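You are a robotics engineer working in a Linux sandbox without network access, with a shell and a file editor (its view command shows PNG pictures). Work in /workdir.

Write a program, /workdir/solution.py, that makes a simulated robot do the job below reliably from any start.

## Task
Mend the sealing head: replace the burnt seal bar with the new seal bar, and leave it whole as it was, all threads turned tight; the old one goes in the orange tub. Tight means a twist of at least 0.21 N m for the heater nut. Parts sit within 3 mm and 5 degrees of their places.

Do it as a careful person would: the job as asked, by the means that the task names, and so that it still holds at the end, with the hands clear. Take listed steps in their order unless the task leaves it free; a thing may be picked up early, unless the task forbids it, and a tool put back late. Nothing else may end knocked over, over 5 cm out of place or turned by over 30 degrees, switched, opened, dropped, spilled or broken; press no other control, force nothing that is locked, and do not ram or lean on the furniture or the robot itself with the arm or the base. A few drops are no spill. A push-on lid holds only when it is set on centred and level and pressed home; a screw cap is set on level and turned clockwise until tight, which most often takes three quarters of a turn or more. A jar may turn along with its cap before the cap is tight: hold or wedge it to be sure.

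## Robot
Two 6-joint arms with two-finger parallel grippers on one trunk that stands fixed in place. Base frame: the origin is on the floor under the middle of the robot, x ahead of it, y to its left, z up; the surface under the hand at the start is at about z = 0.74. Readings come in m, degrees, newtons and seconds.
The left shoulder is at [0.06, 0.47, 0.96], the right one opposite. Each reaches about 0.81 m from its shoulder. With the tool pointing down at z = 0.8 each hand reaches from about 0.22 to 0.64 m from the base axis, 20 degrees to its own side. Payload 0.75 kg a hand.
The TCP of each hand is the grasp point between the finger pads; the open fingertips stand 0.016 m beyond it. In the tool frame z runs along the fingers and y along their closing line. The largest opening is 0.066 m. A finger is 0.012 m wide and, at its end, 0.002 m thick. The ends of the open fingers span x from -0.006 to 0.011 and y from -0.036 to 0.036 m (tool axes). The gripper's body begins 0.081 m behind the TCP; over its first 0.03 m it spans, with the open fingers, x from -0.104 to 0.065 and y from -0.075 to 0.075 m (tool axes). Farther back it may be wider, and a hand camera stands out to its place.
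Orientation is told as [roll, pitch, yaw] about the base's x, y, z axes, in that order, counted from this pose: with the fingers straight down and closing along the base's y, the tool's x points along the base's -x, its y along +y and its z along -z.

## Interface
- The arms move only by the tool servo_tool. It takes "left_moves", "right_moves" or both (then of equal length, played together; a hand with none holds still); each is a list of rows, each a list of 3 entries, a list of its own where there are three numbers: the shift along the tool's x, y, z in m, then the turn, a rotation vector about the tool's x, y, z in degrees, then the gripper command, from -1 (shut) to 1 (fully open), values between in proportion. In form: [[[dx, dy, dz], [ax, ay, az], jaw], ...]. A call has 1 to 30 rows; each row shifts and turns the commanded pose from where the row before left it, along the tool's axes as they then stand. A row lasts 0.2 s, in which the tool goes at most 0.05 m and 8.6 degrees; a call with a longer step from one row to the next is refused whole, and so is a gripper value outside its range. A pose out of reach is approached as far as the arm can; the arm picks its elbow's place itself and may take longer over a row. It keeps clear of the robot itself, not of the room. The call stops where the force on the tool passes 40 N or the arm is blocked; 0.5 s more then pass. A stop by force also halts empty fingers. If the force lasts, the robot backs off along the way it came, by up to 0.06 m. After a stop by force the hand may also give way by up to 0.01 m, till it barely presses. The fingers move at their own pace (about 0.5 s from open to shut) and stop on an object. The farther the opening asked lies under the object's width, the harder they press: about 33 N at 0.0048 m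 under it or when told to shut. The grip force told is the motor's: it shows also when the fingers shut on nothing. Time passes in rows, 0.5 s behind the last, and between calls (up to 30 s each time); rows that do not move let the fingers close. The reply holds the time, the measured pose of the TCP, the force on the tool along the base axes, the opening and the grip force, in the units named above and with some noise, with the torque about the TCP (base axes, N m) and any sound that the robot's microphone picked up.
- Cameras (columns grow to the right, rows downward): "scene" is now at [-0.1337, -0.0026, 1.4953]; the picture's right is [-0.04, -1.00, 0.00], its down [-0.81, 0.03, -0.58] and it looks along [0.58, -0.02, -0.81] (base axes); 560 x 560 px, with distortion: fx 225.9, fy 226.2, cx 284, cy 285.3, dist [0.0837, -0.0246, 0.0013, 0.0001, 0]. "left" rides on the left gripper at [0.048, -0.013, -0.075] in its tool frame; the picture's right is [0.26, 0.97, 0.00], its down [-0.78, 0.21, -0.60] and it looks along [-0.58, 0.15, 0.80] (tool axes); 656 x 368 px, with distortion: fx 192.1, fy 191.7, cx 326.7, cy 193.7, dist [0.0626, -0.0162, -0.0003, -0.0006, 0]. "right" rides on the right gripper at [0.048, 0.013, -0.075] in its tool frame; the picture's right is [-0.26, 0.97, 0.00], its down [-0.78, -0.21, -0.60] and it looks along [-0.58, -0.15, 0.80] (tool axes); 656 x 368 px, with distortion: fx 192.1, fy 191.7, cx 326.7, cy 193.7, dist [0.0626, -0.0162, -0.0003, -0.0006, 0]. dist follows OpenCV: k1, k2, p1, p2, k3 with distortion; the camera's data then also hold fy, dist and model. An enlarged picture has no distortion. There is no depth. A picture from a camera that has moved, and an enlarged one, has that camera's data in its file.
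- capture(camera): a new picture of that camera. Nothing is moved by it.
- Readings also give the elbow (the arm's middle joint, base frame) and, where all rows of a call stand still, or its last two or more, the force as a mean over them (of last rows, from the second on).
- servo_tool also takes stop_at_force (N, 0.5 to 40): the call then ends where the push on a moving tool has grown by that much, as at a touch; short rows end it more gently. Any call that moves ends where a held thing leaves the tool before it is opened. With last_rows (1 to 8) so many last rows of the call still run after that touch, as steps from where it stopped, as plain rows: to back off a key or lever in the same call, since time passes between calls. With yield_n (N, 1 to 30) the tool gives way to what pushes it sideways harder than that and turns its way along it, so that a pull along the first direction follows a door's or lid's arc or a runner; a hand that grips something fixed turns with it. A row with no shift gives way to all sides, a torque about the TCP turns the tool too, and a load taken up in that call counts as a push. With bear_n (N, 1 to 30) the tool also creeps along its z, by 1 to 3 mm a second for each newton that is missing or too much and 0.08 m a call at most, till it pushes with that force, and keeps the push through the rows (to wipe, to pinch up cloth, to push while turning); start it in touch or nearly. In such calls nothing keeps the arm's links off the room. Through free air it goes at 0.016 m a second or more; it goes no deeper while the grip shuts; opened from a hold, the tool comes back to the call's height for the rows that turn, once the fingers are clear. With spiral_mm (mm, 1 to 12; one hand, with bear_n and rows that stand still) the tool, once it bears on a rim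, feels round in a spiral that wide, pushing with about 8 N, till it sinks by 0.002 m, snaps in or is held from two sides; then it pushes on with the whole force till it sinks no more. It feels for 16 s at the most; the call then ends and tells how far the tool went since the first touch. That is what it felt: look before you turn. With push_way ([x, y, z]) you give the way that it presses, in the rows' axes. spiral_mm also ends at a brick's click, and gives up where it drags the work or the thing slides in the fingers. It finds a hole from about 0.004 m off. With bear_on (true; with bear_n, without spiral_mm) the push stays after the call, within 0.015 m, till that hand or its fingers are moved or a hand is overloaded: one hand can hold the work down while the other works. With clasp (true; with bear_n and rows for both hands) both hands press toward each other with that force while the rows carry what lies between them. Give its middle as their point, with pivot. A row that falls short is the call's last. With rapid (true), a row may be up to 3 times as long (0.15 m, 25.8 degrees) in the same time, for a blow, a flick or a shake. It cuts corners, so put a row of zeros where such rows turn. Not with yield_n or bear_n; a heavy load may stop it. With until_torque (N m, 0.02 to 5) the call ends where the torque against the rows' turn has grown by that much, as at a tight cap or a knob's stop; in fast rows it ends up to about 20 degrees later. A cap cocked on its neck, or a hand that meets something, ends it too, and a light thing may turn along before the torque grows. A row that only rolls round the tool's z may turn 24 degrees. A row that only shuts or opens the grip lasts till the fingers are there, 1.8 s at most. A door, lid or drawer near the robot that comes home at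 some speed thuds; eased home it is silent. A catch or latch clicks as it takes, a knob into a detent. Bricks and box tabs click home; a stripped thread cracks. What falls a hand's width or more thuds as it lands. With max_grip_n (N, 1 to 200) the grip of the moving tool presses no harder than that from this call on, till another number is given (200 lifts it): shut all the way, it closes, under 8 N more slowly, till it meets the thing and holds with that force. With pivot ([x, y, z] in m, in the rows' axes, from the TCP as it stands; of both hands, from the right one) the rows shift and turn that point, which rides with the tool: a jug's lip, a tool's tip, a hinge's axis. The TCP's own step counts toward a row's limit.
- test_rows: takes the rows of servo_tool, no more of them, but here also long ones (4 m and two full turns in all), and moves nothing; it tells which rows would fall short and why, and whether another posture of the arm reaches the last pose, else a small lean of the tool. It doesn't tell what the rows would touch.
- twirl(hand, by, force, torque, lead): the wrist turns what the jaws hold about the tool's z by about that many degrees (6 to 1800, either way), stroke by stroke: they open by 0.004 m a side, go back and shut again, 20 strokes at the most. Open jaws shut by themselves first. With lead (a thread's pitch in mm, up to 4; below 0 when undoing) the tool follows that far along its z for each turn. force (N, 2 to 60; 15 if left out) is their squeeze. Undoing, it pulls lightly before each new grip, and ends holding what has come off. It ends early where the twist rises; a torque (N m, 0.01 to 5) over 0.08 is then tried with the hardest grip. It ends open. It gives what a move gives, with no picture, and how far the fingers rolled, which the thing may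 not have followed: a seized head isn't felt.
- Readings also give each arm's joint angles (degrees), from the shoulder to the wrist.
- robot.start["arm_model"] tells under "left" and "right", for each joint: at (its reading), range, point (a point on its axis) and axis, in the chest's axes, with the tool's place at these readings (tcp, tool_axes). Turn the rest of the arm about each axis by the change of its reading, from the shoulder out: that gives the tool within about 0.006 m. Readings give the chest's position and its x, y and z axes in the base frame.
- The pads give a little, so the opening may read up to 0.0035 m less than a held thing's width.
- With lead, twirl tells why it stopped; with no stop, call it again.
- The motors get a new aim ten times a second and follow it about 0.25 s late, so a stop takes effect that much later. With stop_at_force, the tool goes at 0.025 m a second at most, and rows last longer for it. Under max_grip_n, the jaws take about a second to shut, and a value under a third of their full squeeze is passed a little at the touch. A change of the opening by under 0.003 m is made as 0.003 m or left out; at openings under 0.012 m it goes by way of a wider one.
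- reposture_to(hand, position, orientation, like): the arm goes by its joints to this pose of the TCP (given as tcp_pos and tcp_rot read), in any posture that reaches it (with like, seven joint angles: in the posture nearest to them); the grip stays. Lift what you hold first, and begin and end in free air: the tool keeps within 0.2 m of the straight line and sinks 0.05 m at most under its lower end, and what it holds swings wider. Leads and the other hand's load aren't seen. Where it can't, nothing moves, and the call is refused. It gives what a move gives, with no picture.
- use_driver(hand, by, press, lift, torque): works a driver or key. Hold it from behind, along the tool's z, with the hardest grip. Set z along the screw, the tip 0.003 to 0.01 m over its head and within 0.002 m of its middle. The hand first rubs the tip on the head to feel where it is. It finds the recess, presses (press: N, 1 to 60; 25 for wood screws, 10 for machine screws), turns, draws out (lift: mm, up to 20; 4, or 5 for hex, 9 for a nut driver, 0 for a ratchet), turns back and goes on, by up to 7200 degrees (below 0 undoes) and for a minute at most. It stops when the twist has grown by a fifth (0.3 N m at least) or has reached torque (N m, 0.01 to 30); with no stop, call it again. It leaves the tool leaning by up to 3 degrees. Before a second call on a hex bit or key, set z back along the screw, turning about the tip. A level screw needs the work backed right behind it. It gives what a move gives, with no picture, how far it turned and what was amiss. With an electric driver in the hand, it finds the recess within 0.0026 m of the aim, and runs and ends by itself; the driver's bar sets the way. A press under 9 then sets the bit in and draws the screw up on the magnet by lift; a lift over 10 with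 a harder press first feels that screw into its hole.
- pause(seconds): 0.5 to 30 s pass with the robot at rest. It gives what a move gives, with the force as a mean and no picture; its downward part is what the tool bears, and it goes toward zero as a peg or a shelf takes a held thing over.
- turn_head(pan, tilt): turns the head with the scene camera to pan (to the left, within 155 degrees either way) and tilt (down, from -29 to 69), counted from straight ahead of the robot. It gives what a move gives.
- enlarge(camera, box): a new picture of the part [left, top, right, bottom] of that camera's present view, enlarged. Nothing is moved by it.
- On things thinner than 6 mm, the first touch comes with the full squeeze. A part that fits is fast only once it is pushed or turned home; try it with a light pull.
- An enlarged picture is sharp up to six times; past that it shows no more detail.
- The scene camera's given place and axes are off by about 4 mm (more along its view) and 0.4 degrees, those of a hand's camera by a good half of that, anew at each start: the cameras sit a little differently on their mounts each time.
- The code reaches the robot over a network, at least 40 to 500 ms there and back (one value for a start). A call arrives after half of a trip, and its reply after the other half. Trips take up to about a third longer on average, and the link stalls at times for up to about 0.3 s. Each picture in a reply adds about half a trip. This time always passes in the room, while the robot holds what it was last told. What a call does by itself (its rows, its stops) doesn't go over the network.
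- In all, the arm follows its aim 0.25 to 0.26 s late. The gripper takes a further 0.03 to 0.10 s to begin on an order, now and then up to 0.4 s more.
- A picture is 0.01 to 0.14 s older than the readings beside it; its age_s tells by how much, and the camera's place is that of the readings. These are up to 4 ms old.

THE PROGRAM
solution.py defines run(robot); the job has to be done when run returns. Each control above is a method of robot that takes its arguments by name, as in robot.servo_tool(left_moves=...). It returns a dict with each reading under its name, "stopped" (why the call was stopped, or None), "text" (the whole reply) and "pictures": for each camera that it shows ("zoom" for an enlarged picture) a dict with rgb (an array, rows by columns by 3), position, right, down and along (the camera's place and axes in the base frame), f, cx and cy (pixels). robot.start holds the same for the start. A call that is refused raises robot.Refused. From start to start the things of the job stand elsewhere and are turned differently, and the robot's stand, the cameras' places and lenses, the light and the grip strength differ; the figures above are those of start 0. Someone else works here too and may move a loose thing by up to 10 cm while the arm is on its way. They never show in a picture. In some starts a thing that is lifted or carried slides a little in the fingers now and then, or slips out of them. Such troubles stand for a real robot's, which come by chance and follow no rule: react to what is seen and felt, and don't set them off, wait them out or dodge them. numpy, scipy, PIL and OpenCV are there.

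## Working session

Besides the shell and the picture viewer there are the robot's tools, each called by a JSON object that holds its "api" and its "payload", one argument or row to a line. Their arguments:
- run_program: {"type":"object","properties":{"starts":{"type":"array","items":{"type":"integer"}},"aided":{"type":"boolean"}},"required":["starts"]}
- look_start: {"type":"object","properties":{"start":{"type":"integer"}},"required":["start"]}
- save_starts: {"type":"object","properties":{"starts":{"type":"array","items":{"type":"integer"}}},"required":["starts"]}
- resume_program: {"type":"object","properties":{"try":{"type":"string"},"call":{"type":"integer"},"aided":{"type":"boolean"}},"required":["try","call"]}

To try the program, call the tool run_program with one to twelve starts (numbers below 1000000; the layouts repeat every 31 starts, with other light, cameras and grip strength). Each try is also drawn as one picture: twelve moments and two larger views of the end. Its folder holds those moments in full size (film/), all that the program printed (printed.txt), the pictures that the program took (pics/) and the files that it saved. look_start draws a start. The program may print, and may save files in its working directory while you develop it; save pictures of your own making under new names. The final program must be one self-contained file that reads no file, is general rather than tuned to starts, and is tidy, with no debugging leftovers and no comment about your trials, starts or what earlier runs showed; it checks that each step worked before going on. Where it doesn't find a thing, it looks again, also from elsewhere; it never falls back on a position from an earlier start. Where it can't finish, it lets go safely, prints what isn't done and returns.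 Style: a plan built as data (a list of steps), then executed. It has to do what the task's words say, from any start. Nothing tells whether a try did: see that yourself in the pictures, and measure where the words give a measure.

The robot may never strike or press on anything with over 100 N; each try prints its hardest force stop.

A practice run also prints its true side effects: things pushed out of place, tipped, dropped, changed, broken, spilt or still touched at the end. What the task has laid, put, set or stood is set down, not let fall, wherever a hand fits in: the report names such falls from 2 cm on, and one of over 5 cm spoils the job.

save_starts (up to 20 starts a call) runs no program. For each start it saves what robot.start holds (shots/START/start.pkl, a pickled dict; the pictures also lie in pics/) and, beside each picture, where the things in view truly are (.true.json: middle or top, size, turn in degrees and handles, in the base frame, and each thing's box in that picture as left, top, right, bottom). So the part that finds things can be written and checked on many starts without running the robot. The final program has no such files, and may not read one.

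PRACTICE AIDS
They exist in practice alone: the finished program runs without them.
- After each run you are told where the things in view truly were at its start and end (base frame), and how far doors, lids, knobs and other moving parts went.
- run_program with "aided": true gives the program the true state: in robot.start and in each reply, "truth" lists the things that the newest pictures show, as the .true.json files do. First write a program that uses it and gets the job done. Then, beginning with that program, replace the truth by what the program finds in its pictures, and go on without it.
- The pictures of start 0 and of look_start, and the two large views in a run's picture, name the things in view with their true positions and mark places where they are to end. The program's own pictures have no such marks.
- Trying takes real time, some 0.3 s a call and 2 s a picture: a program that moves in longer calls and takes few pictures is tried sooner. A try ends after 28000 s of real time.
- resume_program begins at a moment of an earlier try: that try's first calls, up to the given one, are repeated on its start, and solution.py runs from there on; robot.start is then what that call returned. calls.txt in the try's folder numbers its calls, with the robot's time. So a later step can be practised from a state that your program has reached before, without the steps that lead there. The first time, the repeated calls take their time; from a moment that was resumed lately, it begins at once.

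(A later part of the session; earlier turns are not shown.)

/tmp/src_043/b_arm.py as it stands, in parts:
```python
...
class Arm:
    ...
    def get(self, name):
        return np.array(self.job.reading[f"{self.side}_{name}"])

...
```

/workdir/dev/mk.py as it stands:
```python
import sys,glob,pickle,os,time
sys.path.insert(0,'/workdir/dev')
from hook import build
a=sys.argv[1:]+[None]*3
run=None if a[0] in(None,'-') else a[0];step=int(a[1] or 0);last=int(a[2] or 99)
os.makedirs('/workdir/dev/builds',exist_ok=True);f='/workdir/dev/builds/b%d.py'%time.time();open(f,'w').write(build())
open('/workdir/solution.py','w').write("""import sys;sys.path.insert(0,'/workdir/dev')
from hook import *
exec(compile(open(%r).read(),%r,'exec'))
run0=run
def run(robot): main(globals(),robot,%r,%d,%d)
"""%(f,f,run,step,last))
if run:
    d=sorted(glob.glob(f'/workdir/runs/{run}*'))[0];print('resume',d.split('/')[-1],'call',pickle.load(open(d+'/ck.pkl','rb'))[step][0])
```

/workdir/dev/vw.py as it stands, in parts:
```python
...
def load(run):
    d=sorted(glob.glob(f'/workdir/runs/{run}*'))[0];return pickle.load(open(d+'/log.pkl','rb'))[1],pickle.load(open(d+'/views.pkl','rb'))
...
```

View /workdir/dev/a.png

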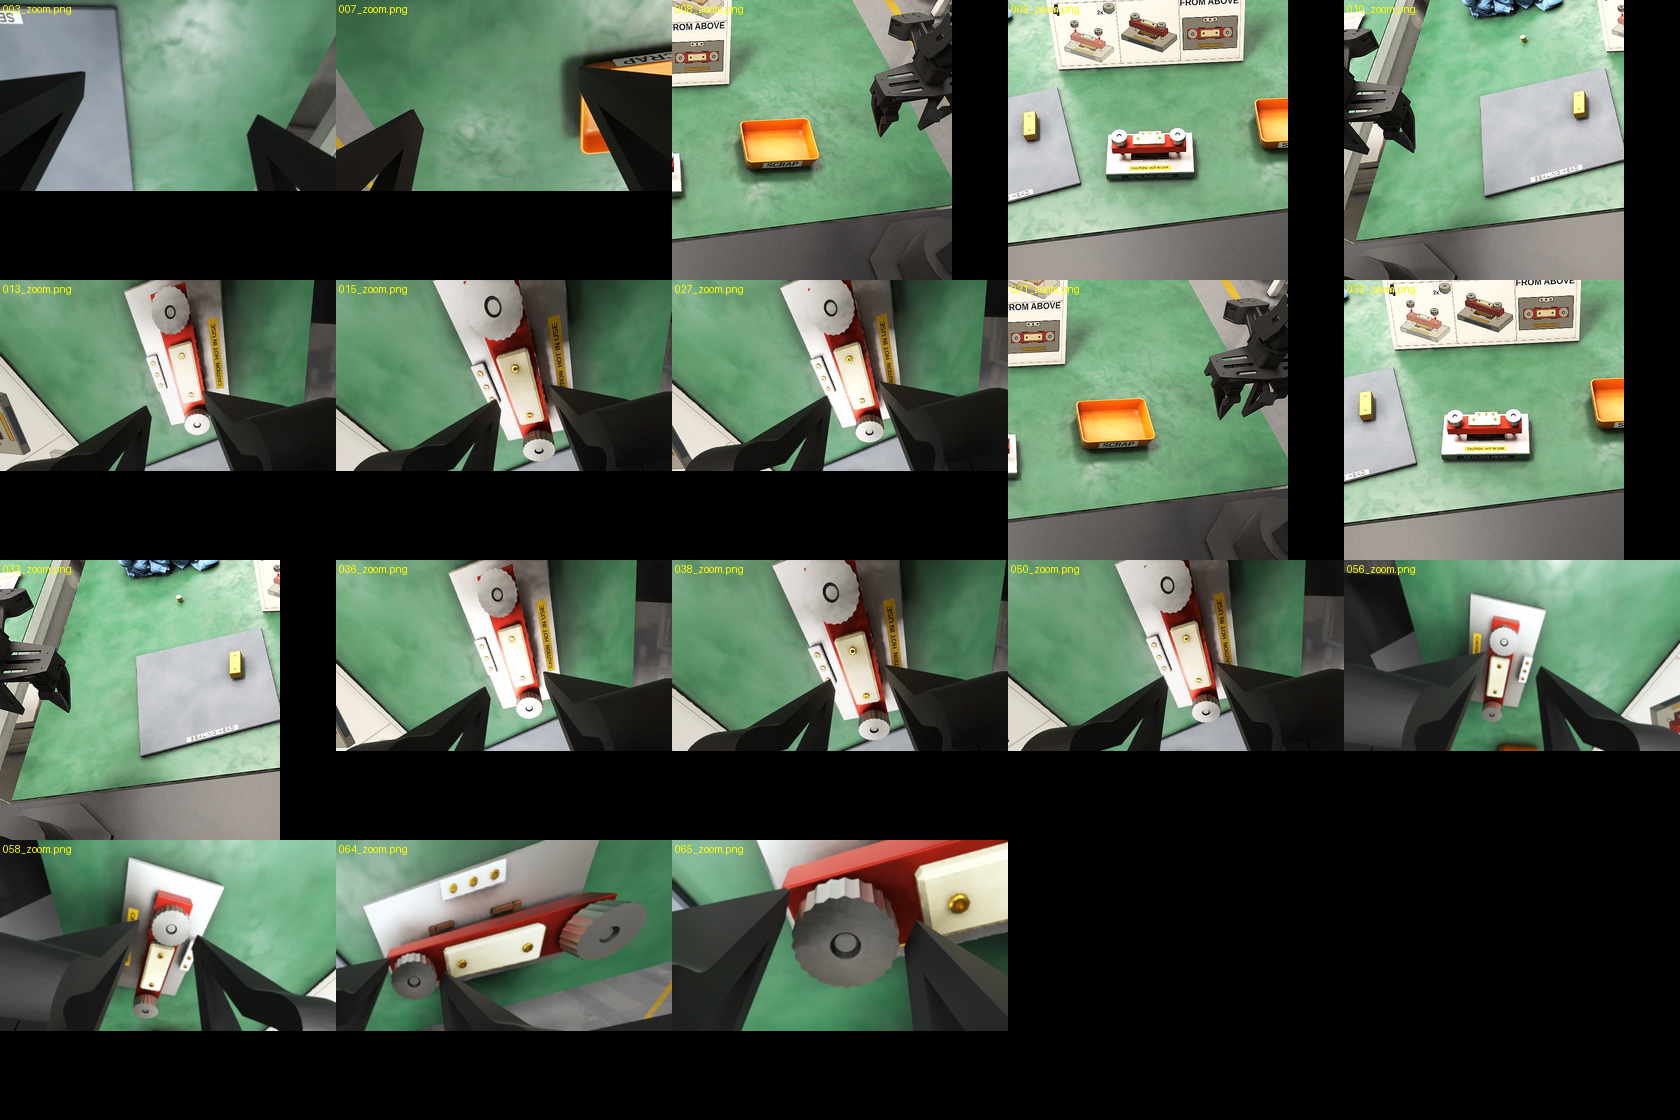

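```bash
cd /workdir && for d in runs/04[012]* runs/039* runs/036* runs/030*; do [ -f $d/trace.txt ] && (awk '/step 2 call/,/step 3 call/' $d/trace.txt; awk '/step 2[12] call/,/xxxx/' $d/trace.txt) | grep -B1 -E 'mv!' | grep -vE '^--' | cut -c1-130 | sed "s/^/${d#runs/}/" | awk '{ if ($0 ~ /mv!/ || $0 ~ /stop/) print }'; done
```

```text
040_start14  18 r mv! [343.  -7. 803.] e [ 2.8 -0.8 -0.1 -0.2 -0.2 -0.1] F [ -1. -21. -10.] w 0.0296
040_start15  22 r mv! [341.  -3. 805.] e [ 0.5  2.1  0.1  0.3 -0.3  0.4] F [ -4. -23.  -6.] w 0.0294
040_start18  21 r mv! [349.  -0. 806.] e [ 2.7 -0.6  1.1 -0.1 -0.5  0.1] F [  3. -17.  -9.] w 0.0296
040_start20  20 l mv! [309.  23. 805.] e [ 3.6 -1.6  0.  -0.3 -0.4 -0.5] F [ -2.  22. -10.] w 0.0296
040_start21  23 r mv! [308. -25. 805.] e [ 3.4  0.8 -0.4  0.4 -0.4  0.2] F [  0. -20.  -6.] w 0.0295
040_start23  17 r mv! [344.   4. 803.] e [-1.7  4.1 -0.   0.2 -0.2  0.3] F [ -3. -22. -15.] w 0.0294
040_start24  17 r mv! [343.  -3. 805.] e [ 2.3  2.2  0.6  0.4 -0.5 -0. ] F [ -4. -24. -10.] w 0.0294
040_start4  19 l mv! [344.  -4. 805.] e [-0.7 -3.2  0.2  0.1 -0.6 -0.6] F [  3.  17. -12.] w 0.0296
041_start36  19 r mv! [304. -21. 805.] e [ 2.7  4.8  0.7  0.6 -0.6  0.4] F [ -2. -19. -13.] w 0.0294
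041_start38  18 r mv! [376. -18. 805.] e [ 30.5 -18.5   1.   -0.3  -0.9  -1.8] F [ 21.  -6. -10.] w 0.0296
041_start39  19 r mv! [342.  -0. 805.] e [ 0.4  4.2 -0.1  0.5 -0.4  0.1] F [ -7. -23. -16.] w 0.0294
041_start45  21 r mv! [342.  -3. 807.] e [ 0.7  2.3  0.4  0.  -0.2 -0. ] F [  5. -14. -10.] w 0.0296
041_start46  19 r mv! [342.  -4. 805.] e [ 1.8  1.4 -0.2 -0.  -0.2  0.6] F [ -0. -19. -10.] w 0.0295
041_start49  17 r mv! [353.   1. 805.] e [ 2.6  1.4  1.1 -0.2 -0.2  0.4] F [  2. -19.  -9.] w 0.0295
041_start54  17 r mv! [353.   3. 803.] e [ 1.6  2.5 -0.2  0.2 -0.5  0.1] F [ -1. -23. -11.] w 0.0294
041_start55  17 r mv! [344.  -2. 804.] e [ 3.2  2.7  0.4  0.5 -0.3  0.1] F [ -3. -21. -14.] w 0.0295
042_start13  17 r mv! [355.  -2. 803.] e [ 3.6 -1.3  0.3 -0.1 -0.2  0.1] F [ 17.   4. -12.] w 0.0296
042_start13  743 r mv! [389. -22. 810.] e [-0.7  0.5  0.4  0.2  0.4  0.4] F [-20.  -8.  -5.] w 0.0296
042_start17  23 r mv! [320. -13. 805.] e [ 0.5  1.7 -0.3  0.3 -0.3  0.6] F [ -2. -22. -12.] w 0.0295
042_start17  717 r mv! [359. -83. 803.] e [-3.2  3.6  0.3  0.1  0.4  0.3] F [  0.  22. -12.] w 0.0295
042_start25  17 r mv! [349.   1. 805.] e [ 2.7  1.4  1.6  0.3 -0.4  0.2] F [ -1. -22. -11.] w 0.0296
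042_start25  772 r mv! [410. -78. 803.] e [-3.6  3.7 -1.   0.5  0.5 -0.3] F [  1.  22. -10.] w 0.0296
042_start27  stop 17 stopped in row 11 (left hand): the arm was blocked; the commanded pose is now the measured one
042_start27  17 l mv! [435.  62. 804.] e [53.4 41.5  0.   0.4 -1.   5.2] F [-1.  1.  2.] w 0.0295
042_start27  34 l mv! [386.  17. 803.] e [ 5.6  1.8  1.1  0.1 -0.3 -0.9] F [ -0.  21. -10.] w 0.0295
042_start27  832 l mv! [444.  64. 803.] e [ 0.2 -0.2 -0.1 -0.3  0.2 -0.2] F [-20.   5. -10.] w 0.0295
042_start29  17 l mv! [391.  49. 803.] e [ 6.6  3.3  0.7  0.3 -0.7  0.6] F [21. -5. -8.] w 0.0295
042_start29  774 l mv! [459.  77. 805.] e [ 2.9  1.2  0.2 -0.3 -0.3  0.2] F [-23.   9. -12.] w 0.0295
042_start3  17 l mv! [333.   7. 804.] e [ 1.8 -3.   1.  -0.3 -0.6 -0.2] F [ -2.  22. -12.] w 0.0294
042_start3  711 l mv! [371.  90. 804.] e [-3.6 -2.5 -0.7 -0.2  0.4 -0.4] F [  2. -23. -11.] w 0.0294
042_start45  18 r mv! [342.  -3. 803.] e [ 0.7  2.6  0.1  0.  -0.2 -0.2] F [ -2. -20. -11.] w 0.0296
042_start45  833 r mv! [ 443. -102.  805.] e [ 1.8  2.   0.7  0.6 -0.  -0. ] F [-10.   4. -15.] w 0.0296
042_start49  25 r mv! [352.   1. 806.] e [ 0.9  1.8  1.  -0.  -0.3  0.1] F [ -0. -18.  -5.] w 0.0295
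042_start49  731 r mv! [436. -69. 806.] e [-2.1  2.8 -0.8  0.3  0.2 -0.4] F [-12.   7.  -1.] w 0.0295
042_start55  17 r mv! [343.  -2. 804.] e [ 2.4  3.6  0.7  0.8 -0.4  0. ] F [ -5. -23. -14.] w 0.0295
042_start55  786 r mv! [361. -54. 804.] e [-0.3  2.9 -0.1 -0.   0.3 -0.6] F [ 3. 22. -9.] w 0.0295
042_start8  21 r mv! [332.  -7. 805.] e [ 2.1  2.2 -0.   0.6 -0.4  0.5] F [ -2. -22. -12.] w 0.0294
042_start8  895 r mv! [342. -38. 806.] e [-2.3  1.   1.   0.1  0.3  0.2] F [  2.  24. -10.] w 0.0294
039_start13  17 r mv! [352.  -0. 803.] e [ 0.8  0.1  0.1 -0.2 -0.1  0.5] F [  0. -18. -12.] w 0.0295
039_start25  22 r mv! [347.   2. 805.] e [ 1.6  1.9  2.   0.4 -0.4  0.2] F [ -0. -19. -13.] w 0.0296
039_start27  stop 17 stopped in row 11 (left hand): the arm was blocked; the commanded pose is now the measured one
039_start27  17 l mv! [437.  64. 804.] e [56.  43.6  0.6  0.3 -1.1  4.7] F [-1.  0.  2.] w 0.0296
039_start27  40 l mv! [380.  13. 804.] e [-1.3 -2.7  0.9  0.2 -0.3 -0.8] F [ -2.  19. -11.] w 0.0295
039_start29  17 l mv! [393.  50. 804.] e [ 7.3  4.   0.7  0.1 -0.8  0.3] F [ 22.  -5. -10.] w 0.0295
039_start29  745 l mv! [459.  75. 805.] e [ 2.6 -1.   0.2 -0.4 -0.1  0.3] F [-25.   9. -10.] w 0.0295
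036_start10  24 l mv! [367.  13. 803.] e [11.6  7.1 -0.5  0.3 -0.7  0.6] F [ 18.  -3. -10.] w 0.0294
036_start10  25 l mv! [353.   5. 803.] e [-1.9 -0.2 -0.2  0.2 -0.  -0.5] F [ 12.  -2. -16.] w 0.0297
036_start10  1040 l mv! [489.  66. 807.] e [-2.3 -3.2  1.1 -0.5  0.1 -0.8] F [-24.   7.  -5.] w 0.0294
036_start2  17 l mv! [348.   2. 804.] e [13.3  6.8  0.4  0.7 -0.6  1.6] F [  0.  20. -11.] w 0.0296
036_start2  18 l mv! [346.   0. 804.] e [11.2  4.7  0.6  0.5 -0.7  1.4] F [22. -5. -8.] w 0.0295
036_start2  19 l mv! [317. -17. 805.] e [-18.4 -12.3   1.   -0.4   0.7  -2. ] F [  4.  -1. -24.] w 0.0296
036_start2  20 l mv! [304. -23. 804.] e [-31.1 -18.7   0.4  -0.9   1.4  -2.7] F [ -0. -14. -14.] w 0.0295
036_start2  21 l mv! [304. -23. 804.] e [-30.9 -18.4   0.5  -0.9   1.4  -2.6] F [ -4. -15. -14.] w 0.0295
036_start2  22 l mv! [316. -16. 804.] e [-19.6 -11.9   0.8  -0.6   1.3  -1.3] F [-10.  -5. -19.] w 0.0295
036_start28  20 r mv! [359.  -7. 807.] e [ 9.8 -6.1  1.9 -0.3 -0.9 -0.8] F [  5. -16.  -0.] w 0.0296
036_start28  21 r mv! [359.  -7. 807.] e [ 9.7 -5.9  2.  -0.4 -0.8 -0.8] F [  6. -20.  -0.] w 0.0296
036_start28  22 r mv! [359.  -7. 807.] e [ 9.6 -5.7  2.  -0.4 -0.8 -0.6] F [ 12. -17.   0.] w 0.0296
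036_start28  23 r mv! [357.  -5. 807.] e [ 7.4 -3.6  2.1  0.1 -0.4 -0.7] F [ 12. -19.  -0.] w 0.0296
036_start28  24 r mv! [339.   8. 807.] e [-10.8   8.7   2.4   0.6  -0.1   1.3] F [ 10. -14.   1.] w 0.0295
036_start28  25 r mv! [338.   8. 807.] e [-11.5   9.    2.6   0.5   0.    1.3] F [14.  3.  0.] w 0.0295
036_start28  1554 r mv! [ 516. -114.  804.] e [-4.5  5.3 -0.8  0.5  0.1  0.4] F [-22.  -5.  -9.] w 0.0295
036_start28  1555 r mv! [ 516. -114.  803.] e [-4.2  5.1 -0.9  0.5  0.1  0.4] F [-17.   1. -12.] w 0.0295
036_start28  1556 r mv! [ 523. -121.  804.] e [ 2.4 -1.9 -0.3  0.2 -0.  -0.5] F [-20.  -4. -12.] w 0.0296
036_start3  17 l mv! [342.  15. 804.] e [11.2  4.9  1.1 -0.  -0.8  0.7] F [-1. 22. -8.] w 0.0296
036_start3  18 l mv! [340.  13. 805.] e [ 8.9  2.9  1.2 -0.1 -0.8  0.5] F [ 11.   8. -11.] w 0.0296
036_start3  19 l mv! [334.   9. 805.] e [ 3.2 -0.8  1.5 -0.2 -0.6  0.2] F [ 10.   9. -14.] w 0.0294
036_start3  959 l mv! [372.  86. 804.] e [-4.1 -6.5 -0.2 -0.7  0.3 -1.3] F [  0. -20.  -9.] w 0.0294
036_start3  960 l mv! [373.  89. 804.] e [-2.8 -2.7 -0.3 -0.3  0.5 -0.7] F [ -2. -16. -13.] w 0.0296
```

```bash
cd /workdir/dev && python3 - <<'E'
import pickle,glob
for d in sorted(glob.glob('/workdir/runs/04[012]*')+glob.glob('/workdir/runs/039*')):
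    try: start,L=pickle.load(open(d+'/log.pkl','rb'))
    except Exception: continue
    last={}
    for r in [start]+[l[2] for l in L if not isinstance(l[2],str)]:
        for t in r.get('truth',[]):
            if 'centre' in t: last[t['name']]=t
    h=last['head carrier'];print(d[14:],len(L),[(n,round((last[n]['yaw']-h['yaw']+90)%360-90),last[n]['centre'][2]) for n in('heater block','new seal bar')])
E
cat ../shots/0/pics/000_scene.true.json 2>/dev/null | head -60; ls ../shots | head
```

```text
039_start13 315 [('heater block', 6, 0.753), ('new seal bar', 97, 0.758)]
039_start25 320 [('heater block', -44, 0.753), ('new seal bar', -67, 0.757)]
039_start27 1097 [('heater block', 249, 0.753), ('new seal bar', 180, 0.772)]
039_start29 754 [('heater block', 0, 0.795), ('new seal bar', 180, 0.772)]
040_start14 190 [('heater block', 1, 0.795), ('new seal bar', 68, 0.758)]
040_start15 293 [('heater block', 0, 0.795), ('new seal bar', 122, 0.758)]
040_start18 282 [('heater block', 0, 0.795), ('new seal bar', 11, 0.758)]
040_start20 192 [('heater block', 0, 0.795), ('new seal bar', 27, 0.758)]
040_start21 159 [('heater block', 0, 0.795), ('new seal bar', 202, 0.758)]
040_start23 266 [('heater block', 0, 0.795), ('new seal bar', 93, 0.758)]
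040_start24 273 [('heater block', 0, 0.795), ('new seal bar', 136, 0.758)]
040_start4 154 [('heater block', 0, 0.795), ('new seal bar', 154, 0.758)]
041_start36 673 [('heater block', 164, 0.753), ('new seal bar', -34, 0.845)]
041_start38 518 [('heater block', 0, 0.795), ('new seal bar', 269, 0.758)]
041_start39 525 [('heater block', 0, 0.795), ('new seal bar', 213, 0.758)]
041_start45 693 [('heater block', 198, 0.757), ('new seal bar', 14, 0.76)]
041_start46 521 [('heater block', -3, 0.753), ('new seal bar', 231, 0.01)]
041_start49 520 [('heater block', 0, 0.795), ('new seal bar', 154, 0.76)]
041_start54 542 [('heater block', 0, 0.795), ('new seal bar', 82, 0.76)]
041_start55 679 [('heater block', 36, 0.753), ('new seal bar', 201, 0.758)]
042_start13 752 [('heater block', 0, 0.795), ('new seal bar', 0, 0.772)]
042_start17 726 [('heater block', 0, 0.795), ('new seal bar', 180, 0.772)]
042_start25 781 [('heater block', 0, 0.795), ('new seal bar', 180, 0.772)]
042_start27 841 [('heater block', 0, 0.795), ('new seal bar', 180, 0.772)]
042_start29 783 [('heater block', 0, 0.795), ('new seal bar', 0, 0.772)]
042_start3 720 [('heater block', -1, 0.795), ('new seal bar', 0, 0.772)]
042_start45 842 [('heater block', 0, 0.795), ('new seal bar', 0, 0.772)]
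042_start49 740 [('heater block', 0, 0.795), ('new seal bar', 0, 0.772)]
042_start55 795 [('heater block', 0, 0.795), ('new seal bar', 0, 0.772)]
042_start8 904 [('heater block', 180, 0.795), ('new seal bar', 0, 0.772)]
{"time_s": 0.0, "things": [{"name": "head carrier", "centre": [0.444, 0.085, 0.778], "size": [0.17, 0.096, 0.076], "yaw": -135.0, "tilt": 0, "foot_top_z": [0.74, 0.816], "box": [234, 257, 279, 295]}, {"name": "new seal bar", "centre": [0.374, 0.334, 0.758], "size": [0.06, 0.024, 0.02], "yaw": -7.0, "tilt": 0, "foot_top_z": [0.748, 0.768], "box": [185, 282, 198, 298]}, {"name": "heater block", "centre": [0.444, 0.085, 0.795], "size": [0.14, 0.03, 0.026], "yaw": -135.0, "tilt": 0, "foot_top_z": [0.782, 0.808], "box": [242, 260, 271, 282]}, {"name": "heater nut", "centre": [0.482, 0.123, 0.809], "size": [0.029, 0.029, 0.018], "yaw": -135.0, "tilt": 0, "foot_top_z": [0.8, 0.818], "box": [242, 255, 250, 262]}, {"name": "heater nut", "centre": [0.405, 0.047, 0.809], "size": [0.029, 0.029, 0.018], "yaw": -135.0, "tilt": 0, "foot_top_z": [0.8, 0.818], "box": [261, 269, 269, 277]}, {"name": "burnt seal bar", "centre": [0.444, 0.085, 0.772], "size": [0.06, 0.024, 0.02], "yaw": -135.0, "tilt": 0, "foot_top_z": [0.762, 0.782]}, {"name": "orange tub", "top": [0.469, -0.193, 0.743], "size": [0.13, 0.09], "yaw": -61.0}, {"name": "orange tub", "centre": [0.469, -0.193, 0.757], "size": [0.15, 0.11, 0.035], "yaw": -61.0, "tilt": 0, "foot_top_z": [0.74, 0.775], "box": [302, 251, 345, 284]}, {"name": "repair kit board", "centre": [0.397, 0.381, 0.744], "size": [0.28, 0.26, 0.008], "yaw": -83.0, "tilt": 0, "foot_top_z": [0.74, 0.748], "box": [136, 258, 218, 323]}, {"name": "leaflet", "centre": [0.72, 0.081, 0.873], "size": [0.42, 0.193, 0.265], "yaw": -84.0, "tilt": 0, "foot_top_z":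 [0.74, 1.005], "box": [198, 166, 306, 250]}]}0
1
10
11
12
13
14
15
16
17
```

```bash
cd /workdir && python3 dev/mk.py
```

```text
(no output)
```

{"api": "run_program", "payload": {
  "starts": [101,110,111,112,113,114,115,116,117,118,119,120],
  "aided": true
}}

```text
start 101: the program ran to its end; ended at 1129 s after 700 calls; force stops 0; side effects: none; picture: runs/044_start101/film.png
truly, at the start (base frame, m): head carrier middle [0.351, -0.045, 0.778], turned -70.0 degrees; new seal bar middle [0.362, 0.273, 0.758], turned -49.0 degrees; heater block middle [0.351, -0.045, 0.795], turned -70.0 degrees; heater nut middle [0.332, 0.005, 0.809], turned -70.0 degrees; heater nut middle [0.37, -0.096, 0.809], turned -70.0 degrees; burnt seal bar middle [0.351, -0.045, 0.772], turned -70.0 degrees; orange tub top [0.42, -0.304, 0.743], turned -55.0 degrees; repair kit board middle [0.426, 0.268, 0.744], turned -85.0 degrees; orange tub middle [0.42, -0.304, 0.757], turned -55.0 degrees; leaflet middle [0.722, -0.029, 0.873], turned -88.0 degrees; air filter middle [0.71, 0.36, 0.747], turned 96.0 degrees
truly, at the end (base frame, m): head carrier middle [0.346, -0.042, 0.778], turned -69.0 degrees; new seal bar middle [0.346, -0.042, 0.772], turned -70.0 degrees; heater block middle [0.347, -0.043, 0.795], turned -69.0 degrees; heater nut middle [0.327, 0.008, 0.809], turned -114.0 degrees; heater nut middle [0.365, -0.093, 0.809], turned -54.0 degrees; burnt seal bar middle [0.421, -0.304, 0.754], turned 124.0 degrees; orange tub top [0.42, -0.304, 0.743], turned -55.0 degrees; orange tub middle [0.42, -0.304, 0.757], turned -55.0 degrees; repair kit board middle [0.426, 0.268, 0.744], turned -85.0 degrees
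  trouble: the new bar is not where it was [9:274]
The sealing head is mended. [21:700]
calls 700 real 1472

start 110: the program ran to its end; ended at 991 s after 738 calls; force stops 0; side effects: none; picture: runs/044_start110/film.png
truly, at the start (base frame, m): head carrier middle [0.349, -0.087, 0.778], turned -56.0 degrees; new seal bar middle [0.541, 0.017, 0.75], turned 175.0 degrees; heater block middle [0.349, -0.087, 0.795], turned -56.0 degrees; heater nut middle [0.32, -0.042, 0.809], turned -56.0 degrees; heater nut middle [0.379, -0.132, 0.809], turned -56.0 degrees; burnt seal bar middle [0.349, -0.087, 0.772], turned -56.0 degrees; orange tub top [0.468, -0.319, 0.743], turned -111.0 degrees; orange tub middle [0.468, -0.319, 0.757], turned -111.0 degrees; repair kit board middle [0.413, 0.254, 0.744], turned -87.0 degrees; leaflet middle [0.742, -0.026, 0.873], turned -97.0 degrees
truly, at the end (base frame, m): head carrier middle [0.342, -0.085, 0.778], turned -56.0 degrees; new seal bar middle [0.342, -0.086, 0.772], turned 124.0 degrees; heater block middle [0.343, -0.086, 0.795], turned -57.0 degrees; heater nut middle [0.312, -0.04, 0.809], turned -20.0 degrees; heater nut middle [0.372, -0.13, 0.809], turned -39.0 degrees; burnt seal bar middle [0.469, -0.315, 0.754], turned -109.0 degrees; orange tub top [0.468, -0.319, 0.743], turned -111.0 degrees; repair kit board middle [0.413, 0.254, 0.744], turned -87.0 degrees; orange tub middle [0.468, -0.319, 0.757], turned -111.0 degrees
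The sealing head is mended. [21:738]
calls 738 real 1333

start 111: the program ran to its end; ended at 430 s after 299 calls; force stops 0; side effects: none; picture: runs/044_start111/film.png
truly, at the start (base frame, m): head carrier middle [0.433, -0.076, 0.778], turned -122.0 degrees; new seal bar middle [0.308, 0.221, 0.758], turned -110.0 degrees; heater block middle [0.433, -0.076, 0.795], turned -122.0 degrees; heater nut middle [0.462, -0.03, 0.809], turned -122.0 degrees; heater nut middle [0.404, -0.122, 0.809], turned -122.0 degrees; burnt seal bar middle [0.433, -0.076, 0.772], turned -122.0 degrees; orange tub top [0.42, -0.324, 0.743], turned -62.0 degrees; orange tub middle [0.42, -0.324, 0.757], turned -62.0 degrees; repair kit board middle [0.43, 0.281, 0.744], turned -98.0 degrees; leaflet middle [0.742, -0.055, 0.873], turned -75.0 degrees
truly, at the end (base frame, m): head carrier middle [0.347, -0.004, 0.778], turned -118.0 degrees; new seal bar middle [0.308, 0.221, 0.758], turned -110.0 degrees; heater block middle [0.267, -0.181, 0.753], turned -90.0 degrees; heater nut middle [0.395, 0.212, 0.757], turned -25.0 degrees; heater nut middle [0.319, -0.201, 0.749], turned -109.0 degrees; burnt seal bar middle [0.347, -0.004, 0.772], turned -118.0 degrees; orange tub top [0.42, -0.324, 0.743], turned -62.0 degrees; orange tub middle [0.42, -0.324, 0.757], turned -62.0 degrees; repair kit board middle [0.43, 0.281, 0.744], turned -98.0 degrees
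  trouble: the place is out of reach [8:266]
  trouble: the place is out of reach [8:269]
  trouble: the place is out of reach [8:272]
  trouble: the place is out of reach [8:275]
  trouble: the place is out of reach [8:278]
  trouble: the place is out of reach [8:281]
  trouble: the place is out of reach [8:284]
  trouble: the place is out of reach [8:287]
  trouble: the place is out of reach [8:290]
  trouble: the place is out of reach [8:293]
  trouble: the place is out of reach [8:296]
  trouble: the place is out of reach [8:299]
Not done: put the burnt bar in the tub; lay in the new bar; set the heater block back; see that the block lies flat; set the right nut on its stud; ru [8:299]
calls 299 real 742

start 112: the program ran to its end; ended at 1097 s after 796 calls; force stops 0; side effects: none; picture: runs/044_start112/film.png
truly, at the start (base frame, m): head carrier middle [0.395, -0.084, 0.778], turned -72.0 degrees; new seal bar middle [0.521, 0.098, 0.75], turned 4.0 degrees; heater block middle [0.395, -0.084, 0.795], turned -72.0 degrees; heater nut middle [0.378, -0.033, 0.809], turned -72.0 degrees; heater nut middle [0.412, -0.136, 0.809], turned -72.0 degrees; burnt seal bar middle [0.395, -0.084, 0.772], turned -72.0 degrees; orange tub top [0.39, -0.331, 0.743], turned -68.0 degrees; orange tub middle [0.39, -0.331, 0.757], turned -68.0 degrees; repair kit board middle [0.394, 0.292, 0.744], turned -93.0 degrees; leaflet middle [0.686, -0.05, 0.873], turned -94.0 degrees
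truly, at the end (base frame, m): head carrier middle [0.389, -0.079, 0.778], turned -72.0 degrees; new seal bar middle [0.389, -0.079, 0.772], turned -72.0 degrees; heater block middle [0.388, -0.078, 0.795], turned -72.0 degrees; heater nut middle [0.373, -0.027, 0.809], turned -158.0 degrees; heater nut middle [0.405, -0.13, 0.809], turned -64.0 degrees; burnt seal bar middle [0.392, -0.334, 0.754], turned 112.0 degrees; orange tub top [0.39, -0.331, 0.743], turned -68.0 degrees; orange tub middle [0.39, -0.331, 0.757], turned -68.0 degrees; repair kit board middle [0.394, 0.292, 0.744], turned -93.0 degrees; air filter middle [0.66, 0.36, 0.747], turned 96.0 degrees
  trouble: the new bar is not where it was [9:303]
The sealing head is mended. [21:796]
calls 796 real 1539

start 113: the program ran to its end; ended at 654 s after 390 calls; force stops 1, the hardest at 48 N; side effects: none; picture: runs/044_start113/film.png
truly, at the start (base frame, m): head carrier middle [0.332, 0.098, 0.778], turned -113.0 degrees; new seal bar middle [0.338, 0.302, 0.758], turned -87.0 degrees; heater block middle [0.332, 0.098, 0.795], turned -113.0 degrees; heater nut middle [0.353, 0.148, 0.809], turned -113.0 degrees; heater nut middle [0.311, 0.048, 0.809], turned -113.0 degrees; burnt seal bar middle [0.332, 0.098, 0.772], turned -113.0 degrees; orange tub top [0.357, -0.216, 0.743], turned -90.0 degrees; repair kit board middle [0.372, 0.386, 0.744], turned -96.0 degrees; orange tub middle [0.357, -0.216, 0.757], turned -90.0 degrees; air filter middle [0.66, 0.46, 0.747], turned 96.0 degrees; leaflet middle [0.67, 0.092, 0.873], turned -91.0 degrees
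truly, at the end (base frame, m): head carrier middle [0.321, 0.028, 0.778], turned -122.0 degrees; new seal bar middle [0.321, 0.027, 0.772], turned -122.0 degrees; heater block middle [0.371, -0.41, 0.753], turned 151.0 degrees; heater nut middle [0.538, 0.078, 0.755], turned -25.0 degrees; heater nut middle [0.262, -0.171, 0.749], turned -95.0 degrees; burnt seal bar middle [0.357, -0.218, 0.754], turned -90.0 degrees; orange tub top [0.357, -0.216, 0.743], turned -90.0 degrees; repair kit board middle [0.372, 0.386, 0.744], turned -96.0 degrees; orange tub middle [0.357, -0.216, 0.757], turned -90.0 degrees; air filter middle [0.66, 0.46, 0.747], turned 96.0 degrees
  stop 122 stopped in row 11 (left hand): the held thing left the tool; the commanded pose is now the measured one [4:121]
  trouble: the left arm was stopped on its way [4:122]
  trouble: the right arm was stopped on its way [10:361]
  trouble: the right arm was stopped on its way [10:364]
  trouble: the right arm was stopped on its way [10:365]
  trouble: the right arm was stopped on its way [10:366]
  trouble: the right arm was stopped on its way [10:367]
  trouble: the right arm was stopped on its way [10:368]
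  trouble: the right arm was stopped on its way [10:369]
  trouble: the right arm was stopped on its way [10:370]
  trouble: the right arm was stopped on its way [10:371]
  trouble: the right arm was stopped on its way [10:372]
  trouble: the right arm was stopped on its way [10:373]
  trouble: the right arm was stopped on its way [10:374]
  stop 375 stopped in row 2 (right hand): the force on the tool passed its limit at 48 N (the readings are from after the stop); the commanded pose is [10:374]
  trouble: the right arm was stopped on its way [10:375]
Not done: set the heater block back; see that the block lies flat; set the right nut on its stud; run the right nut down; set the left nut on its stud [10:390]
calls 390 real 944

start 114: the program ran to its end; ended at 1172 s after 794 calls; force stops 0; side effects: none; picture: runs/044_start114/film.png
truly, at the start (base frame, m): head carrier middle [0.378, -0.119, 0.778], turned -158.0 degrees; new seal bar middle [0.299, 0.24, 0.758], turned 43.0 degrees; heater block middle [0.378, -0.119, 0.795], turned -158.0 degrees; heater nut middle [0.428, -0.099, 0.809], turned -158.0 degrees; heater nut middle [0.328, -0.139, 0.809], turned -158.0 degrees; burnt seal bar middle [0.378, -0.119, 0.772], turned -158.0 degrees; orange tub top [0.442, -0.32, 0.743], turned -80.0 degrees; orange tub middle [0.442, -0.32, 0.757], turned -80.0 degrees; repair kit board middle [0.405, 0.295, 0.744], turned -92.0 degrees; leaflet middle [0.719, -0.042, 0.873], turned -98.0 degrees
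truly, at the end (base frame, m): head carrier middle [0.376, -0.115, 0.778], turned -159.0 degrees; new seal bar middle [0.376, -0.115, 0.772], turned 21.0 degrees; heater block middle [0.376, -0.115, 0.795], turned -158.0 degrees; heater nut middle [0.426, -0.096, 0.809], turned -8.0 degrees; heater nut middle [0.325, -0.135, 0.809], turned 136.0 degrees; burnt seal bar middle [0.443, -0.316, 0.754], turned -79.0 degrees; orange tub top [0.442, -0.32, 0.743], turned -80.0 degrees; repair kit board middle [0.405, 0.295, 0.744], turned -92.0 degrees; orange tub middle [0.442, -0.32, 0.757], turned -80.0 degrees
  trouble: the heater block is not where it was [7:255]
  trouble: the heater block is not where it was [10:357]
  trouble: the heater block is not where it was [10:371]
The sealing head is mended. [21:794]
calls 794 real 1653

start 115: the program ran to its end; ended at 1248 s after 796 calls; force stops 0; side effects: none; picture: runs/044_start115/film.png
truly, at the start (base frame, m): head carrier middle [0.472, 0.113, 0.778], turned -101.0 degrees; new seal bar middle [0.315, 0.451, 0.758], turned -143.0 degrees; heater block middle [0.472, 0.113, 0.795], turned -101.0 degrees; heater nut middle [0.483, 0.166, 0.809], turned -101.0 degrees; heater nut middle [0.461, 0.061, 0.809], turned -101.0 degrees; burnt seal bar middle [0.472, 0.113, 0.772], turned -101.0 degrees; orange tub top [0.409, -0.161, 0.743], turned -72.0 degrees; orange tub middle [0.409, -0.161, 0.757], turned -72.0 degrees; repair kit board middle [0.378, 0.42, 0.744], turned -94.0 degrees; leaflet middle [0.704, 0.122, 0.873], turned -90.0 degrees; air filter middle [0.66, 0.51, 0.747], turned 96.0 degrees
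truly, at the end (base frame, m): head carrier middle [0.473, 0.113, 0.778], turned -102.0 degrees; new seal bar middle [0.473, 0.113, 0.772], turned 78.0 degrees; heater block middle [0.473, 0.113, 0.795], turned -102.0 degrees; heater nut middle [0.484, 0.165, 0.809], turned -129.0 degrees; heater nut middle [0.462, 0.06, 0.809], turned -63.0 degrees; burnt seal bar middle [0.411, -0.154, 0.754], turned -74.0 degrees; orange tub top [0.408, -0.156, 0.743], turned -74.0 degrees; repair kit board middle [0.378, 0.42, 0.744], turned -94.0 degrees; orange tub middle [0.408, -0.156, 0.757], turned -74.0 degrees; air filter middle [0.66, 0.51, 0.747], turned 96.0 degrees
The sealing head is mended. [21:796]
calls 796 real 1595

start 116: the program ran to its end; ended at 1032 s after 743 calls; force stops 0; side effects: none; picture: runs/044_start116/film.png
truly, at the start (base frame, m): head carrier middle [0.431, -0.125, 0.778], turned -83.0 degrees; new seal bar middle [0.463, 0.203, 0.758], turned 10.0 degrees; heater block middle [0.431, -0.125, 0.795], turned -83.0 degrees; heater nut middle [0.425, -0.072, 0.809], turned -83.0 degrees; heater nut middle [0.437, -0.179, 0.809], turned -83.0 degrees; burnt seal bar middle [0.431, -0.125, 0.772], turned -83.0 degrees; orange tub top [0.475, -0.311, 0.743], turned -94.0 degrees; orange tub middle [0.475, -0.311, 0.757], turned -94.0 degrees; repair kit board middle [0.496, 0.299, 0.744], turned -96.0 degrees
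truly, at the end (base frame, m): head carrier middle [0.427, -0.117, 0.778], turned -83.0 degrees; new seal bar middle [0.427, -0.117, 0.772], turned -83.0 degrees; heater block middle [0.427, -0.118, 0.795], turned -83.0 degrees; heater nut middle [0.421, -0.064, 0.809], turned -125.0 degrees; heater nut middle [0.434, -0.171, 0.809], turned -45.0 degrees; burnt seal bar middle [0.476, -0.31, 0.754], turned -94.0 degrees; orange tub top [0.475, -0.311, 0.743], turned -94.0 degrees; orange tub middle [0.475, -0.311, 0.757], turned -94.0 degrees; repair kit board middle [0.496, 0.299, 0.744], turned -96.0 degrees
  stop 277 stopped in row 7 (right hand): the held thing left the tool; the commanded pose is now the measured one [8:276]
  trouble: the right arm was stopped on its way [8:277]
The sealing head is mended. [21:743]
calls 743 real 1508

start 117: the program ran to its end; ended at 1792 s after 572 calls; force stops 0; side effects: none; picture: runs/044_start117/film.png
truly, at the start (base frame, m): head carrier middle [0.362, -0.058, 0.778], turned -116.0 degrees; new seal bar middle [0.425, 0.205, 0.758], turned 20.0 degrees; heater block middle [0.362, -0.058, 0.795], turned -116.0 degrees; heater nut middle [0.386, -0.01, 0.809], turned -116.0 degrees; heater nut middle [0.338, -0.107, 0.809], turned -116.0 degrees; burnt seal bar middle [0.362, -0.058, 0.772], turned -116.0 degrees; orange tub top [0.36, -0.296, 0.743], turned -83.0 degrees; orange tub middle [0.36, -0.296, 0.757], turned -83.0 degrees; repair kit board middle [0.386, 0.275, 0.744], turned -101.0 degrees
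truly, at the end (base frame, m): head carrier middle [0.329, -0.002, 0.778], turned -112.0 degrees; new seal bar middle [0.425, 0.205, 0.758], turned 20.0 degrees; heater block middle [0.329, -0.002, 0.795], turned -111.0 degrees; heater nut middle [0.32, 0.21, 0.757], turned -21.0 degrees; heater nut middle [0.192, -0.093, 0.749], turned -85.0 degrees; burnt seal bar middle [0.329, -0.002, 0.772], turned -111.0 degrees; orange tub top [0.36, -0.296, 0.743], turned -83.0 degrees; orange tub middle [0.36, -0.296, 0.757], turned -83.0 degrees; repair kit board middle [0.386, 0.275, 0.744], turned -101.0 degrees
  stop 230 stopped in row 15 (right hand): the held thing left the tool; the commanded pose is now the measured one [6:229]
  trouble: the right arm was stopped on its way [6:230]
  trouble: the right nut is not to be seen [6:310]
  trouble: the right nut is not to be seen [6:395]
  trouble: the right nut is not where it was [6:482]
  trouble: the right nut is not to be seen [6:570]
Not done: take off the right nut; lift off the heater block; put the burnt bar in the tub; lay in the new bar; set the heater block back; see that the [6:572]
calls 572 real 2800

start 118: the program ran to its end; ended at 1412 s after 848 calls; force stops 0; side effects: none; picture: runs/044_start118/film.png
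truly, at the start (base frame, m): head carrier middle [0.417, -0.08, 0.778], turned -77.0 degrees; new seal bar middle [0.356, 0.185, 0.757], turned -144.0 degrees; heater block middle [0.417, -0.08, 0.795], turned -77.0 degrees; heater nut middle [0.405, -0.027, 0.809], turned -77.0 degrees; heater nut middle [0.43, -0.132, 0.809], turned -77.0 degrees; burnt seal bar middle [0.417, -0.08, 0.772], turned -77.0 degrees; orange tub top [0.465, -0.277, 0.743], turned -80.0 degrees; orange tub middle [0.465, -0.277, 0.757], turned -80.0 degrees; repair kit board middle [0.496, 0.301, 0.744], turned -92.0 degrees
truly, at the end (base frame, m): head carrier middle [0.413, -0.075, 0.778], turned -77.0 degrees; new seal bar middle [0.414, -0.075, 0.772], turned 103.0 degrees; heater block middle [0.414, -0.076, 0.795], turned -77.0 degrees; heater nut middle [0.401, -0.022, 0.809], turned -136.0 degrees; heater nut middle [0.425, -0.128, 0.809], turned -5.0 degrees; burnt seal bar middle [0.465, -0.274, 0.754], turned -80.0 degrees; orange tub top [0.465, -0.277, 0.743], turned -80.0 degrees; orange tub middle [0.465, -0.277, 0.757], turned -80.0 degrees; repair kit board middle [0.497, 0.3, 0.744], turned -92.0 degrees
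  trouble: the heater block is not where it was [10:351]
  trouble: the heater block is not where it was [10:365]
  trouble: the heater block is not where it was [10:381]
  trouble: the heater block is not where it was [10:395]
  trouble: the heater block is not where it was [10:409]
  trouble: the heater block is not where it was [10:423]
  trouble: the right nut is not where it was [12:495]
The sealing head is mended. [21:848]
calls 848 real 1854

start 119: the program ran to its end; ended at 1032 s after 748 calls; force stops 0; side effects: none; picture: runs/044_start119/film.png
truly, at the start (base frame, m): head carrier middle [0.375, -0.001, 0.778], turned -115.0 degrees; new seal bar middle [0.504, 0.11, 0.75], turned 114.0 degrees; heater block middle [0.375, -0.001, 0.795], turned -115.0 degrees; heater nut middle [0.398, 0.048, 0.809], turned -115.0 degrees; heater nut middle [0.352, -0.05, 0.809], turned -115.0 degrees; burnt seal bar middle [0.375, -0.001, 0.772], turned -115.0 degrees; orange tub top [0.34, -0.251, 0.743], turned -64.0 degrees; orange tub middle [0.34, -0.251, 0.757], turned -64.0 degrees; repair kit board middle [0.387, 0.338, 0.744], turned -91.0 degrees; leaflet middle [0.682, 0.034, 0.873], turned -82.0 degrees
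truly, at the end (base frame, m): head carrier middle [0.356, -0.002, 0.778], turned -111.0 degrees; new seal bar middle [0.356, -0.002, 0.772], turned 69.0 degrees; heater block middle [0.357, -0.002, 0.795], turned -111.0 degrees; heater nut middle [0.376, 0.048, 0.809], turned -133.0 degrees; heater nut middle [0.337, -0.053, 0.809], turned 121.0 degrees; burnt seal bar middle [0.341, -0.252, 0.754], turned -63.0 degrees; orange tub top [0.34, -0.251, 0.743], turned -64.0 degrees; repair kit board middle [0.387, 0.338, 0.744], turned -91.0 degrees; orange tub middle [0.34, -0.251, 0.757], turned -64.0 degrees; air filter middle [0.66, 0.41, 0.747], turned 96.0 degrees
  trouble: the new bar is not where it was [9:290]
The sealing head is mended. [21:748]
calls 748 real 1444

start 120: the program ran to its end; ended at 993 s after 745 calls; force stops 1, the hardest at 40 N; side effects: none; picture: runs/044_start120/film.png
truly, at the start (base frame, m): head carrier middle [0.452, 0.064, 0.778], turned -71.0 degrees; new seal bar middle [0.622, 0.103, 0.75], turned -148.0 degrees; heater block middle [0.452, 0.064, 0.795], turned -71.0 degrees; heater nut middle [0.435, 0.116, 0.809], turned -71.0 degrees; heater nut middle [0.47, 0.013, 0.809], turned -71.0 degrees; burnt seal bar middle [0.452, 0.064, 0.772], turned -71.0 degrees; orange tub top [0.513, -0.223, 0.743], turned -106.0 degrees; orange tub middle [0.513, -0.223, 0.757], turned -106.0 degrees
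truly, at the end (base frame, m): head carrier middle [0.454, 0.063, 0.778], turned -71.0 degrees; new seal bar middle [0.454, 0.064, 0.772], turned -71.0 degrees; heater block middle [0.455, 0.063, 0.795], turned -71.0 degrees; heater nut middle [0.437, 0.115, 0.809], turned -110.0 degrees; heater nut middle [0.471, 0.012, 0.809], turned -58.0 degrees; burnt seal bar middle [0.514, -0.221, 0.754], turned -106.0 degrees; orange tub top [0.513, -0.223, 0.743], turned -106.0 degrees; repair kit board middle [0.495, 0.4, 0.744], turned -90.0 degrees; orange tub middle [0.513, -0.223, 0.757], turned -106.0 degrees
  stop 17 stopped in row 13 (left hand): the arm was blocked; the commanded pose is now the measured one [2:16]
  trouble: the head is not yet within reach [2:21]
  stop 244 stopped in row 1 (right hand): the force on the tool passed its limit at 40 N (the readings are from after the stop); the commanded pose is [6:243]
The sealing head is mended. [21:745]
calls 745 real 1314
```

```bash
cd /workdir; cp -r src /tmp/src_044; awk '/step 7 call/,/xxx/' runs/044_start111/trace.txt | head -60 | cut -c1-190; cat dev/tb.py
```

```text
 [step 7 call 239 t 345.2]
  240 r mv [ 321. -197.  871.] e [ 0.1 -1.   0.6  0.2 -0.2 -0.1] F [-0.  0. -5.] w 0.0382
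  241 r mv [ 279. -441.  947.] e [-1.1 -0.9 -3.5 -0.  -0.3 -0.2] F [ 5.  1. -1.] w 0.0382
  244 locate head [(1.09, [344, -2]), (0.9, [344, -2]), (0.36, [671, -52])] [347.   2. 740.]
  244 locate tub [(0.88, [415, -321]), (0.8, [415, -321]), (0.31, [701, 23])] [ 415. -321.  740.]
  245 r mv [344.  -2. 892.] e [-2.6 -3.9  1.7 -0.1  0.1 -0.3] F [-6. -9. -0.] w 0.0382
  246 see head 0.64 [ 0.2  0.1 -0.3] [ 0.5  0.3 -0.2]
  247 r mv [345.   1. 839.] e [ 1.   0.1 -1.5 -0.2  0.2 -0.2] F [2. 2. 2.] w 0.0382
  248 see head 0.62 [0.1 0.1 0.3] [-0.4 -0.1  0.2]
  249 r mv [345.   1. 823.] e [-0.2  1.  -1.5 -0.3 -0.1 -0.1] F [0. 0. 4.] w 0.0382
  249 r st [345.   1. 823.] e [-0.2  1.  -1.5 -0.3 -0.1 -0.1] F [0. 0. 4.] w 0.0382
  250 r mv [345.   0. 804.] e [-0.2 -0.1  1.3 -0.3 -0.2  0.3] F [0. 1. 2.] w 0.0382
  250 r st [345.   0. 804.] e [-0.2 -0.1  1.3 -0.3 -0.2  0.3] F [0. 1. 2.] w 0.0382
  252 r mv! [345.  -0. 816.] e [ 0.  -0.8 -3.  -0.3  0.4 -0. ] F [ 0.  3. -6.] w 0.0296
  253 r mv [345.  -2. 849.] e [-0.5 -1.8 -2.5 -0.5  0.4  0.1] F [ 1.  1. -7.] w 0.0296
  254 load 0.63 [-0.6  0.3 -0.9] [0.  0.3 0.2]
      held [-0.7  0.3 21.4] tilt 0.1
  256 r mv [ 268. -178.  780.] e [ 1.3  1.2 -2.9  0.1 -0.1  0.4] F [ 4.  6. -6.] w 0.0296
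  257 load 0.70 [ 0.5  0.5 -1. ] [0.  0.5 0.2]
      held [-0.   0.8 20.4] tilt 0.6
  258 r mv! [ 267. -178.  760.] e [ 0.7  0.6  3.4 -0.1 -0.2  0.3] F [-3. -4. 25.] w 0.0296
  260 r mv [ 270. -174.  798.] e [ 2.4  4.5  2.5  0.6 -0.   0.2] F [-1.  0. -5.] w 0.0394
  261 see heater block 0.52 [-0.2  0.5 -0.9] [ 1.  -0.2  0.5]
put the burnt bar in the tub
 [step 8 call 261 t 381.9]
  262 r mv [ 271. -175.  872.] e [ 1.3 -0.3  1.7  0.2 -0.4 -0.1] F [ 0.  1. -5.] w 0.0394
  263 r mv [ 279. -440.  951.] e [-0.6  0.2  1.4  0.1 -0.5  0.5] F [ 2.  0. -4.] w 0.0394
  266 locate head [(0.5, [751, -192]), (0.38, [653, -117])] [ 751. -192.  740.]
  266 locate tub [(0.87, [415, -321]), (0.8, [415, -321]), (0.32, [701, 22])] [ 415. -321.  740.]
  266 r mv [ 279. -440.  951.] e [-460.7 -227.8   63.9   -1.8   13.3 -101.5] F [ 2.  0. -4.] w 0.0394
  trouble: the place is out of reach
  269 locate head [(0.45, [751, -191]), (0.38, [653, -118])] [ 751. -192.  740.]
  269 locate tub [(0.89, [415, -321]), (0.8, [415, -321]), (0.32, [701, 23])] [ 415. -321.  740.]
  269 r mv [ 279. -440.  951.] e [-460.7 -227.8   63.9   -1.8   13.3 -101.5] F [ 2.  0. -4.] w 0.0394
  trouble: the place is out of reach
  272 locate head [(0.46, [751, -192]), (0.34, [648, -115])] [ 751. -192.  740.]
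  272 locate tub [(0.87, [415, -321]), (0.78, [415, -321]), (0.31, [703, 24])] [ 415. -321.  740.]
  272 r mv [ 279. -440.  951.] e [-460.7 -227.8   63.9   -1.8   13.3 -101.5] F [ 2.  0. -4.] w 0.0394
  trouble: the place is out of reach
  275 locate head [(0.49, [751, -191]), (0.34, [639, -100])] [ 751. -192.  740.]
  275 locate tub [(0.88, [415, -321]), (0.8, [415, -321]), (0.33, [703, 24])] [ 415. -321.  740.]
  275 r mv [ 279. -440.  951.] e [-460.7 -227.8   63.9   -1.8   13.3 -101.5] F [ 2.  0. -4.] w 0.0394
  trouble: the place is out of reach
  278 locate head [(0.47, [751, -191]), (0.35, [648, -114])] [ 751. -192.  740.]
  278 locate tub [(0.89, [415, -321]), (0.78, [415, -321]), (0.32, [701, 23])] [ 415. -321.  740.]
  278 r mv [ 279. -440.  951.] e [-460.7 -227.8   63.9   -1.8   13.3 -101.5] F [ 2.  0. -4.] w 0.0394
  trouble: the place is out of reach
  281 locate head [(0.48, [752, -192]), (0.36, [654, -117])] [ 751. -192.  740.]
  281 locate tub [(0.87, [415, -321]), (0.78, [415, -321]), (0.33, [703, 23])] [ 415. -321.  740.]
  281 r mv [ 279. -440.  951.] e [-460.7 -227.8   63.9   -1.8   13.3 -101.5] F [ 2.  0. -4.] w 0.0394
  trouble: the place is out of reach
  284 locate head [(0.48, [751, -191]), (0.38, [654, -113])] [ 751. -192.  740.]
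  284 locate tub [(0.87, [415, -321]), (0.79, [415, -321]), (0.34, [702, 23])] [ 415. -321.  740.]
  284 r mv [ 279. -440.  951.] e [-460.7 -227.8   63.9   -1.8   13.3 -101.5] F [ 2.  0. -4.] w 0.0394
  trouble: the place is out of reach
  287 locate head [(0.46, [751, -191]), (0.33, [652, -114])] [ 751. -192.  740.]
  287 locate tub [(0.89, [415, -321]), (0.81, [415, -321]), (0.3, [702, 23])] [ 415. -321.  740.]
  287 r mv [ 279. -440.  951.] e [-460.7 -227.8   63.9   -1.8   13.3 -101.5] F [ 2.  0. -4.] w 0.0394
  trouble: the place is out of reach
  290 locate head [(0.5, [751, -191]), (0.39, [654, -112])] [ 751. -192.  740.]
"""trace with the truth of a thing: tb.py RUN a b name"""
import sys,glob,pickle,re
d=sorted(glob.glob(f'/workdir/runs/{sys.argv[1]}*'))[0];a,b=map(int,sys.argv[2:4]);names=sys.argv[4:]
s,L=pickle.load(open(d+'/log.pkl','rb'));n=0;last=None
for l in open(d+'/trace.txt'):
    m=re.match(r'  (\d+) ',l)
    if m: n=int(m.group(1))
    if a<=n<=b and 'locate head' not in l and 'locate tub' not in l:
        t=''
        if m and names and not isinstance(L[n-1][2],str):
            t=' '.join('%s y%d t%d'%([round(1000*c) for c in x['centre']],x['yaw'],x['tilt']) for x in L[n-1][2].get('truth',[]) if 'centre' in x and any(k in x['name'] for k in names))
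            t,last=('' if t==last else t),t or last
        print(re.sub(r'\s+',' ',l.rstrip())[:125],t and '|| '+t)
```

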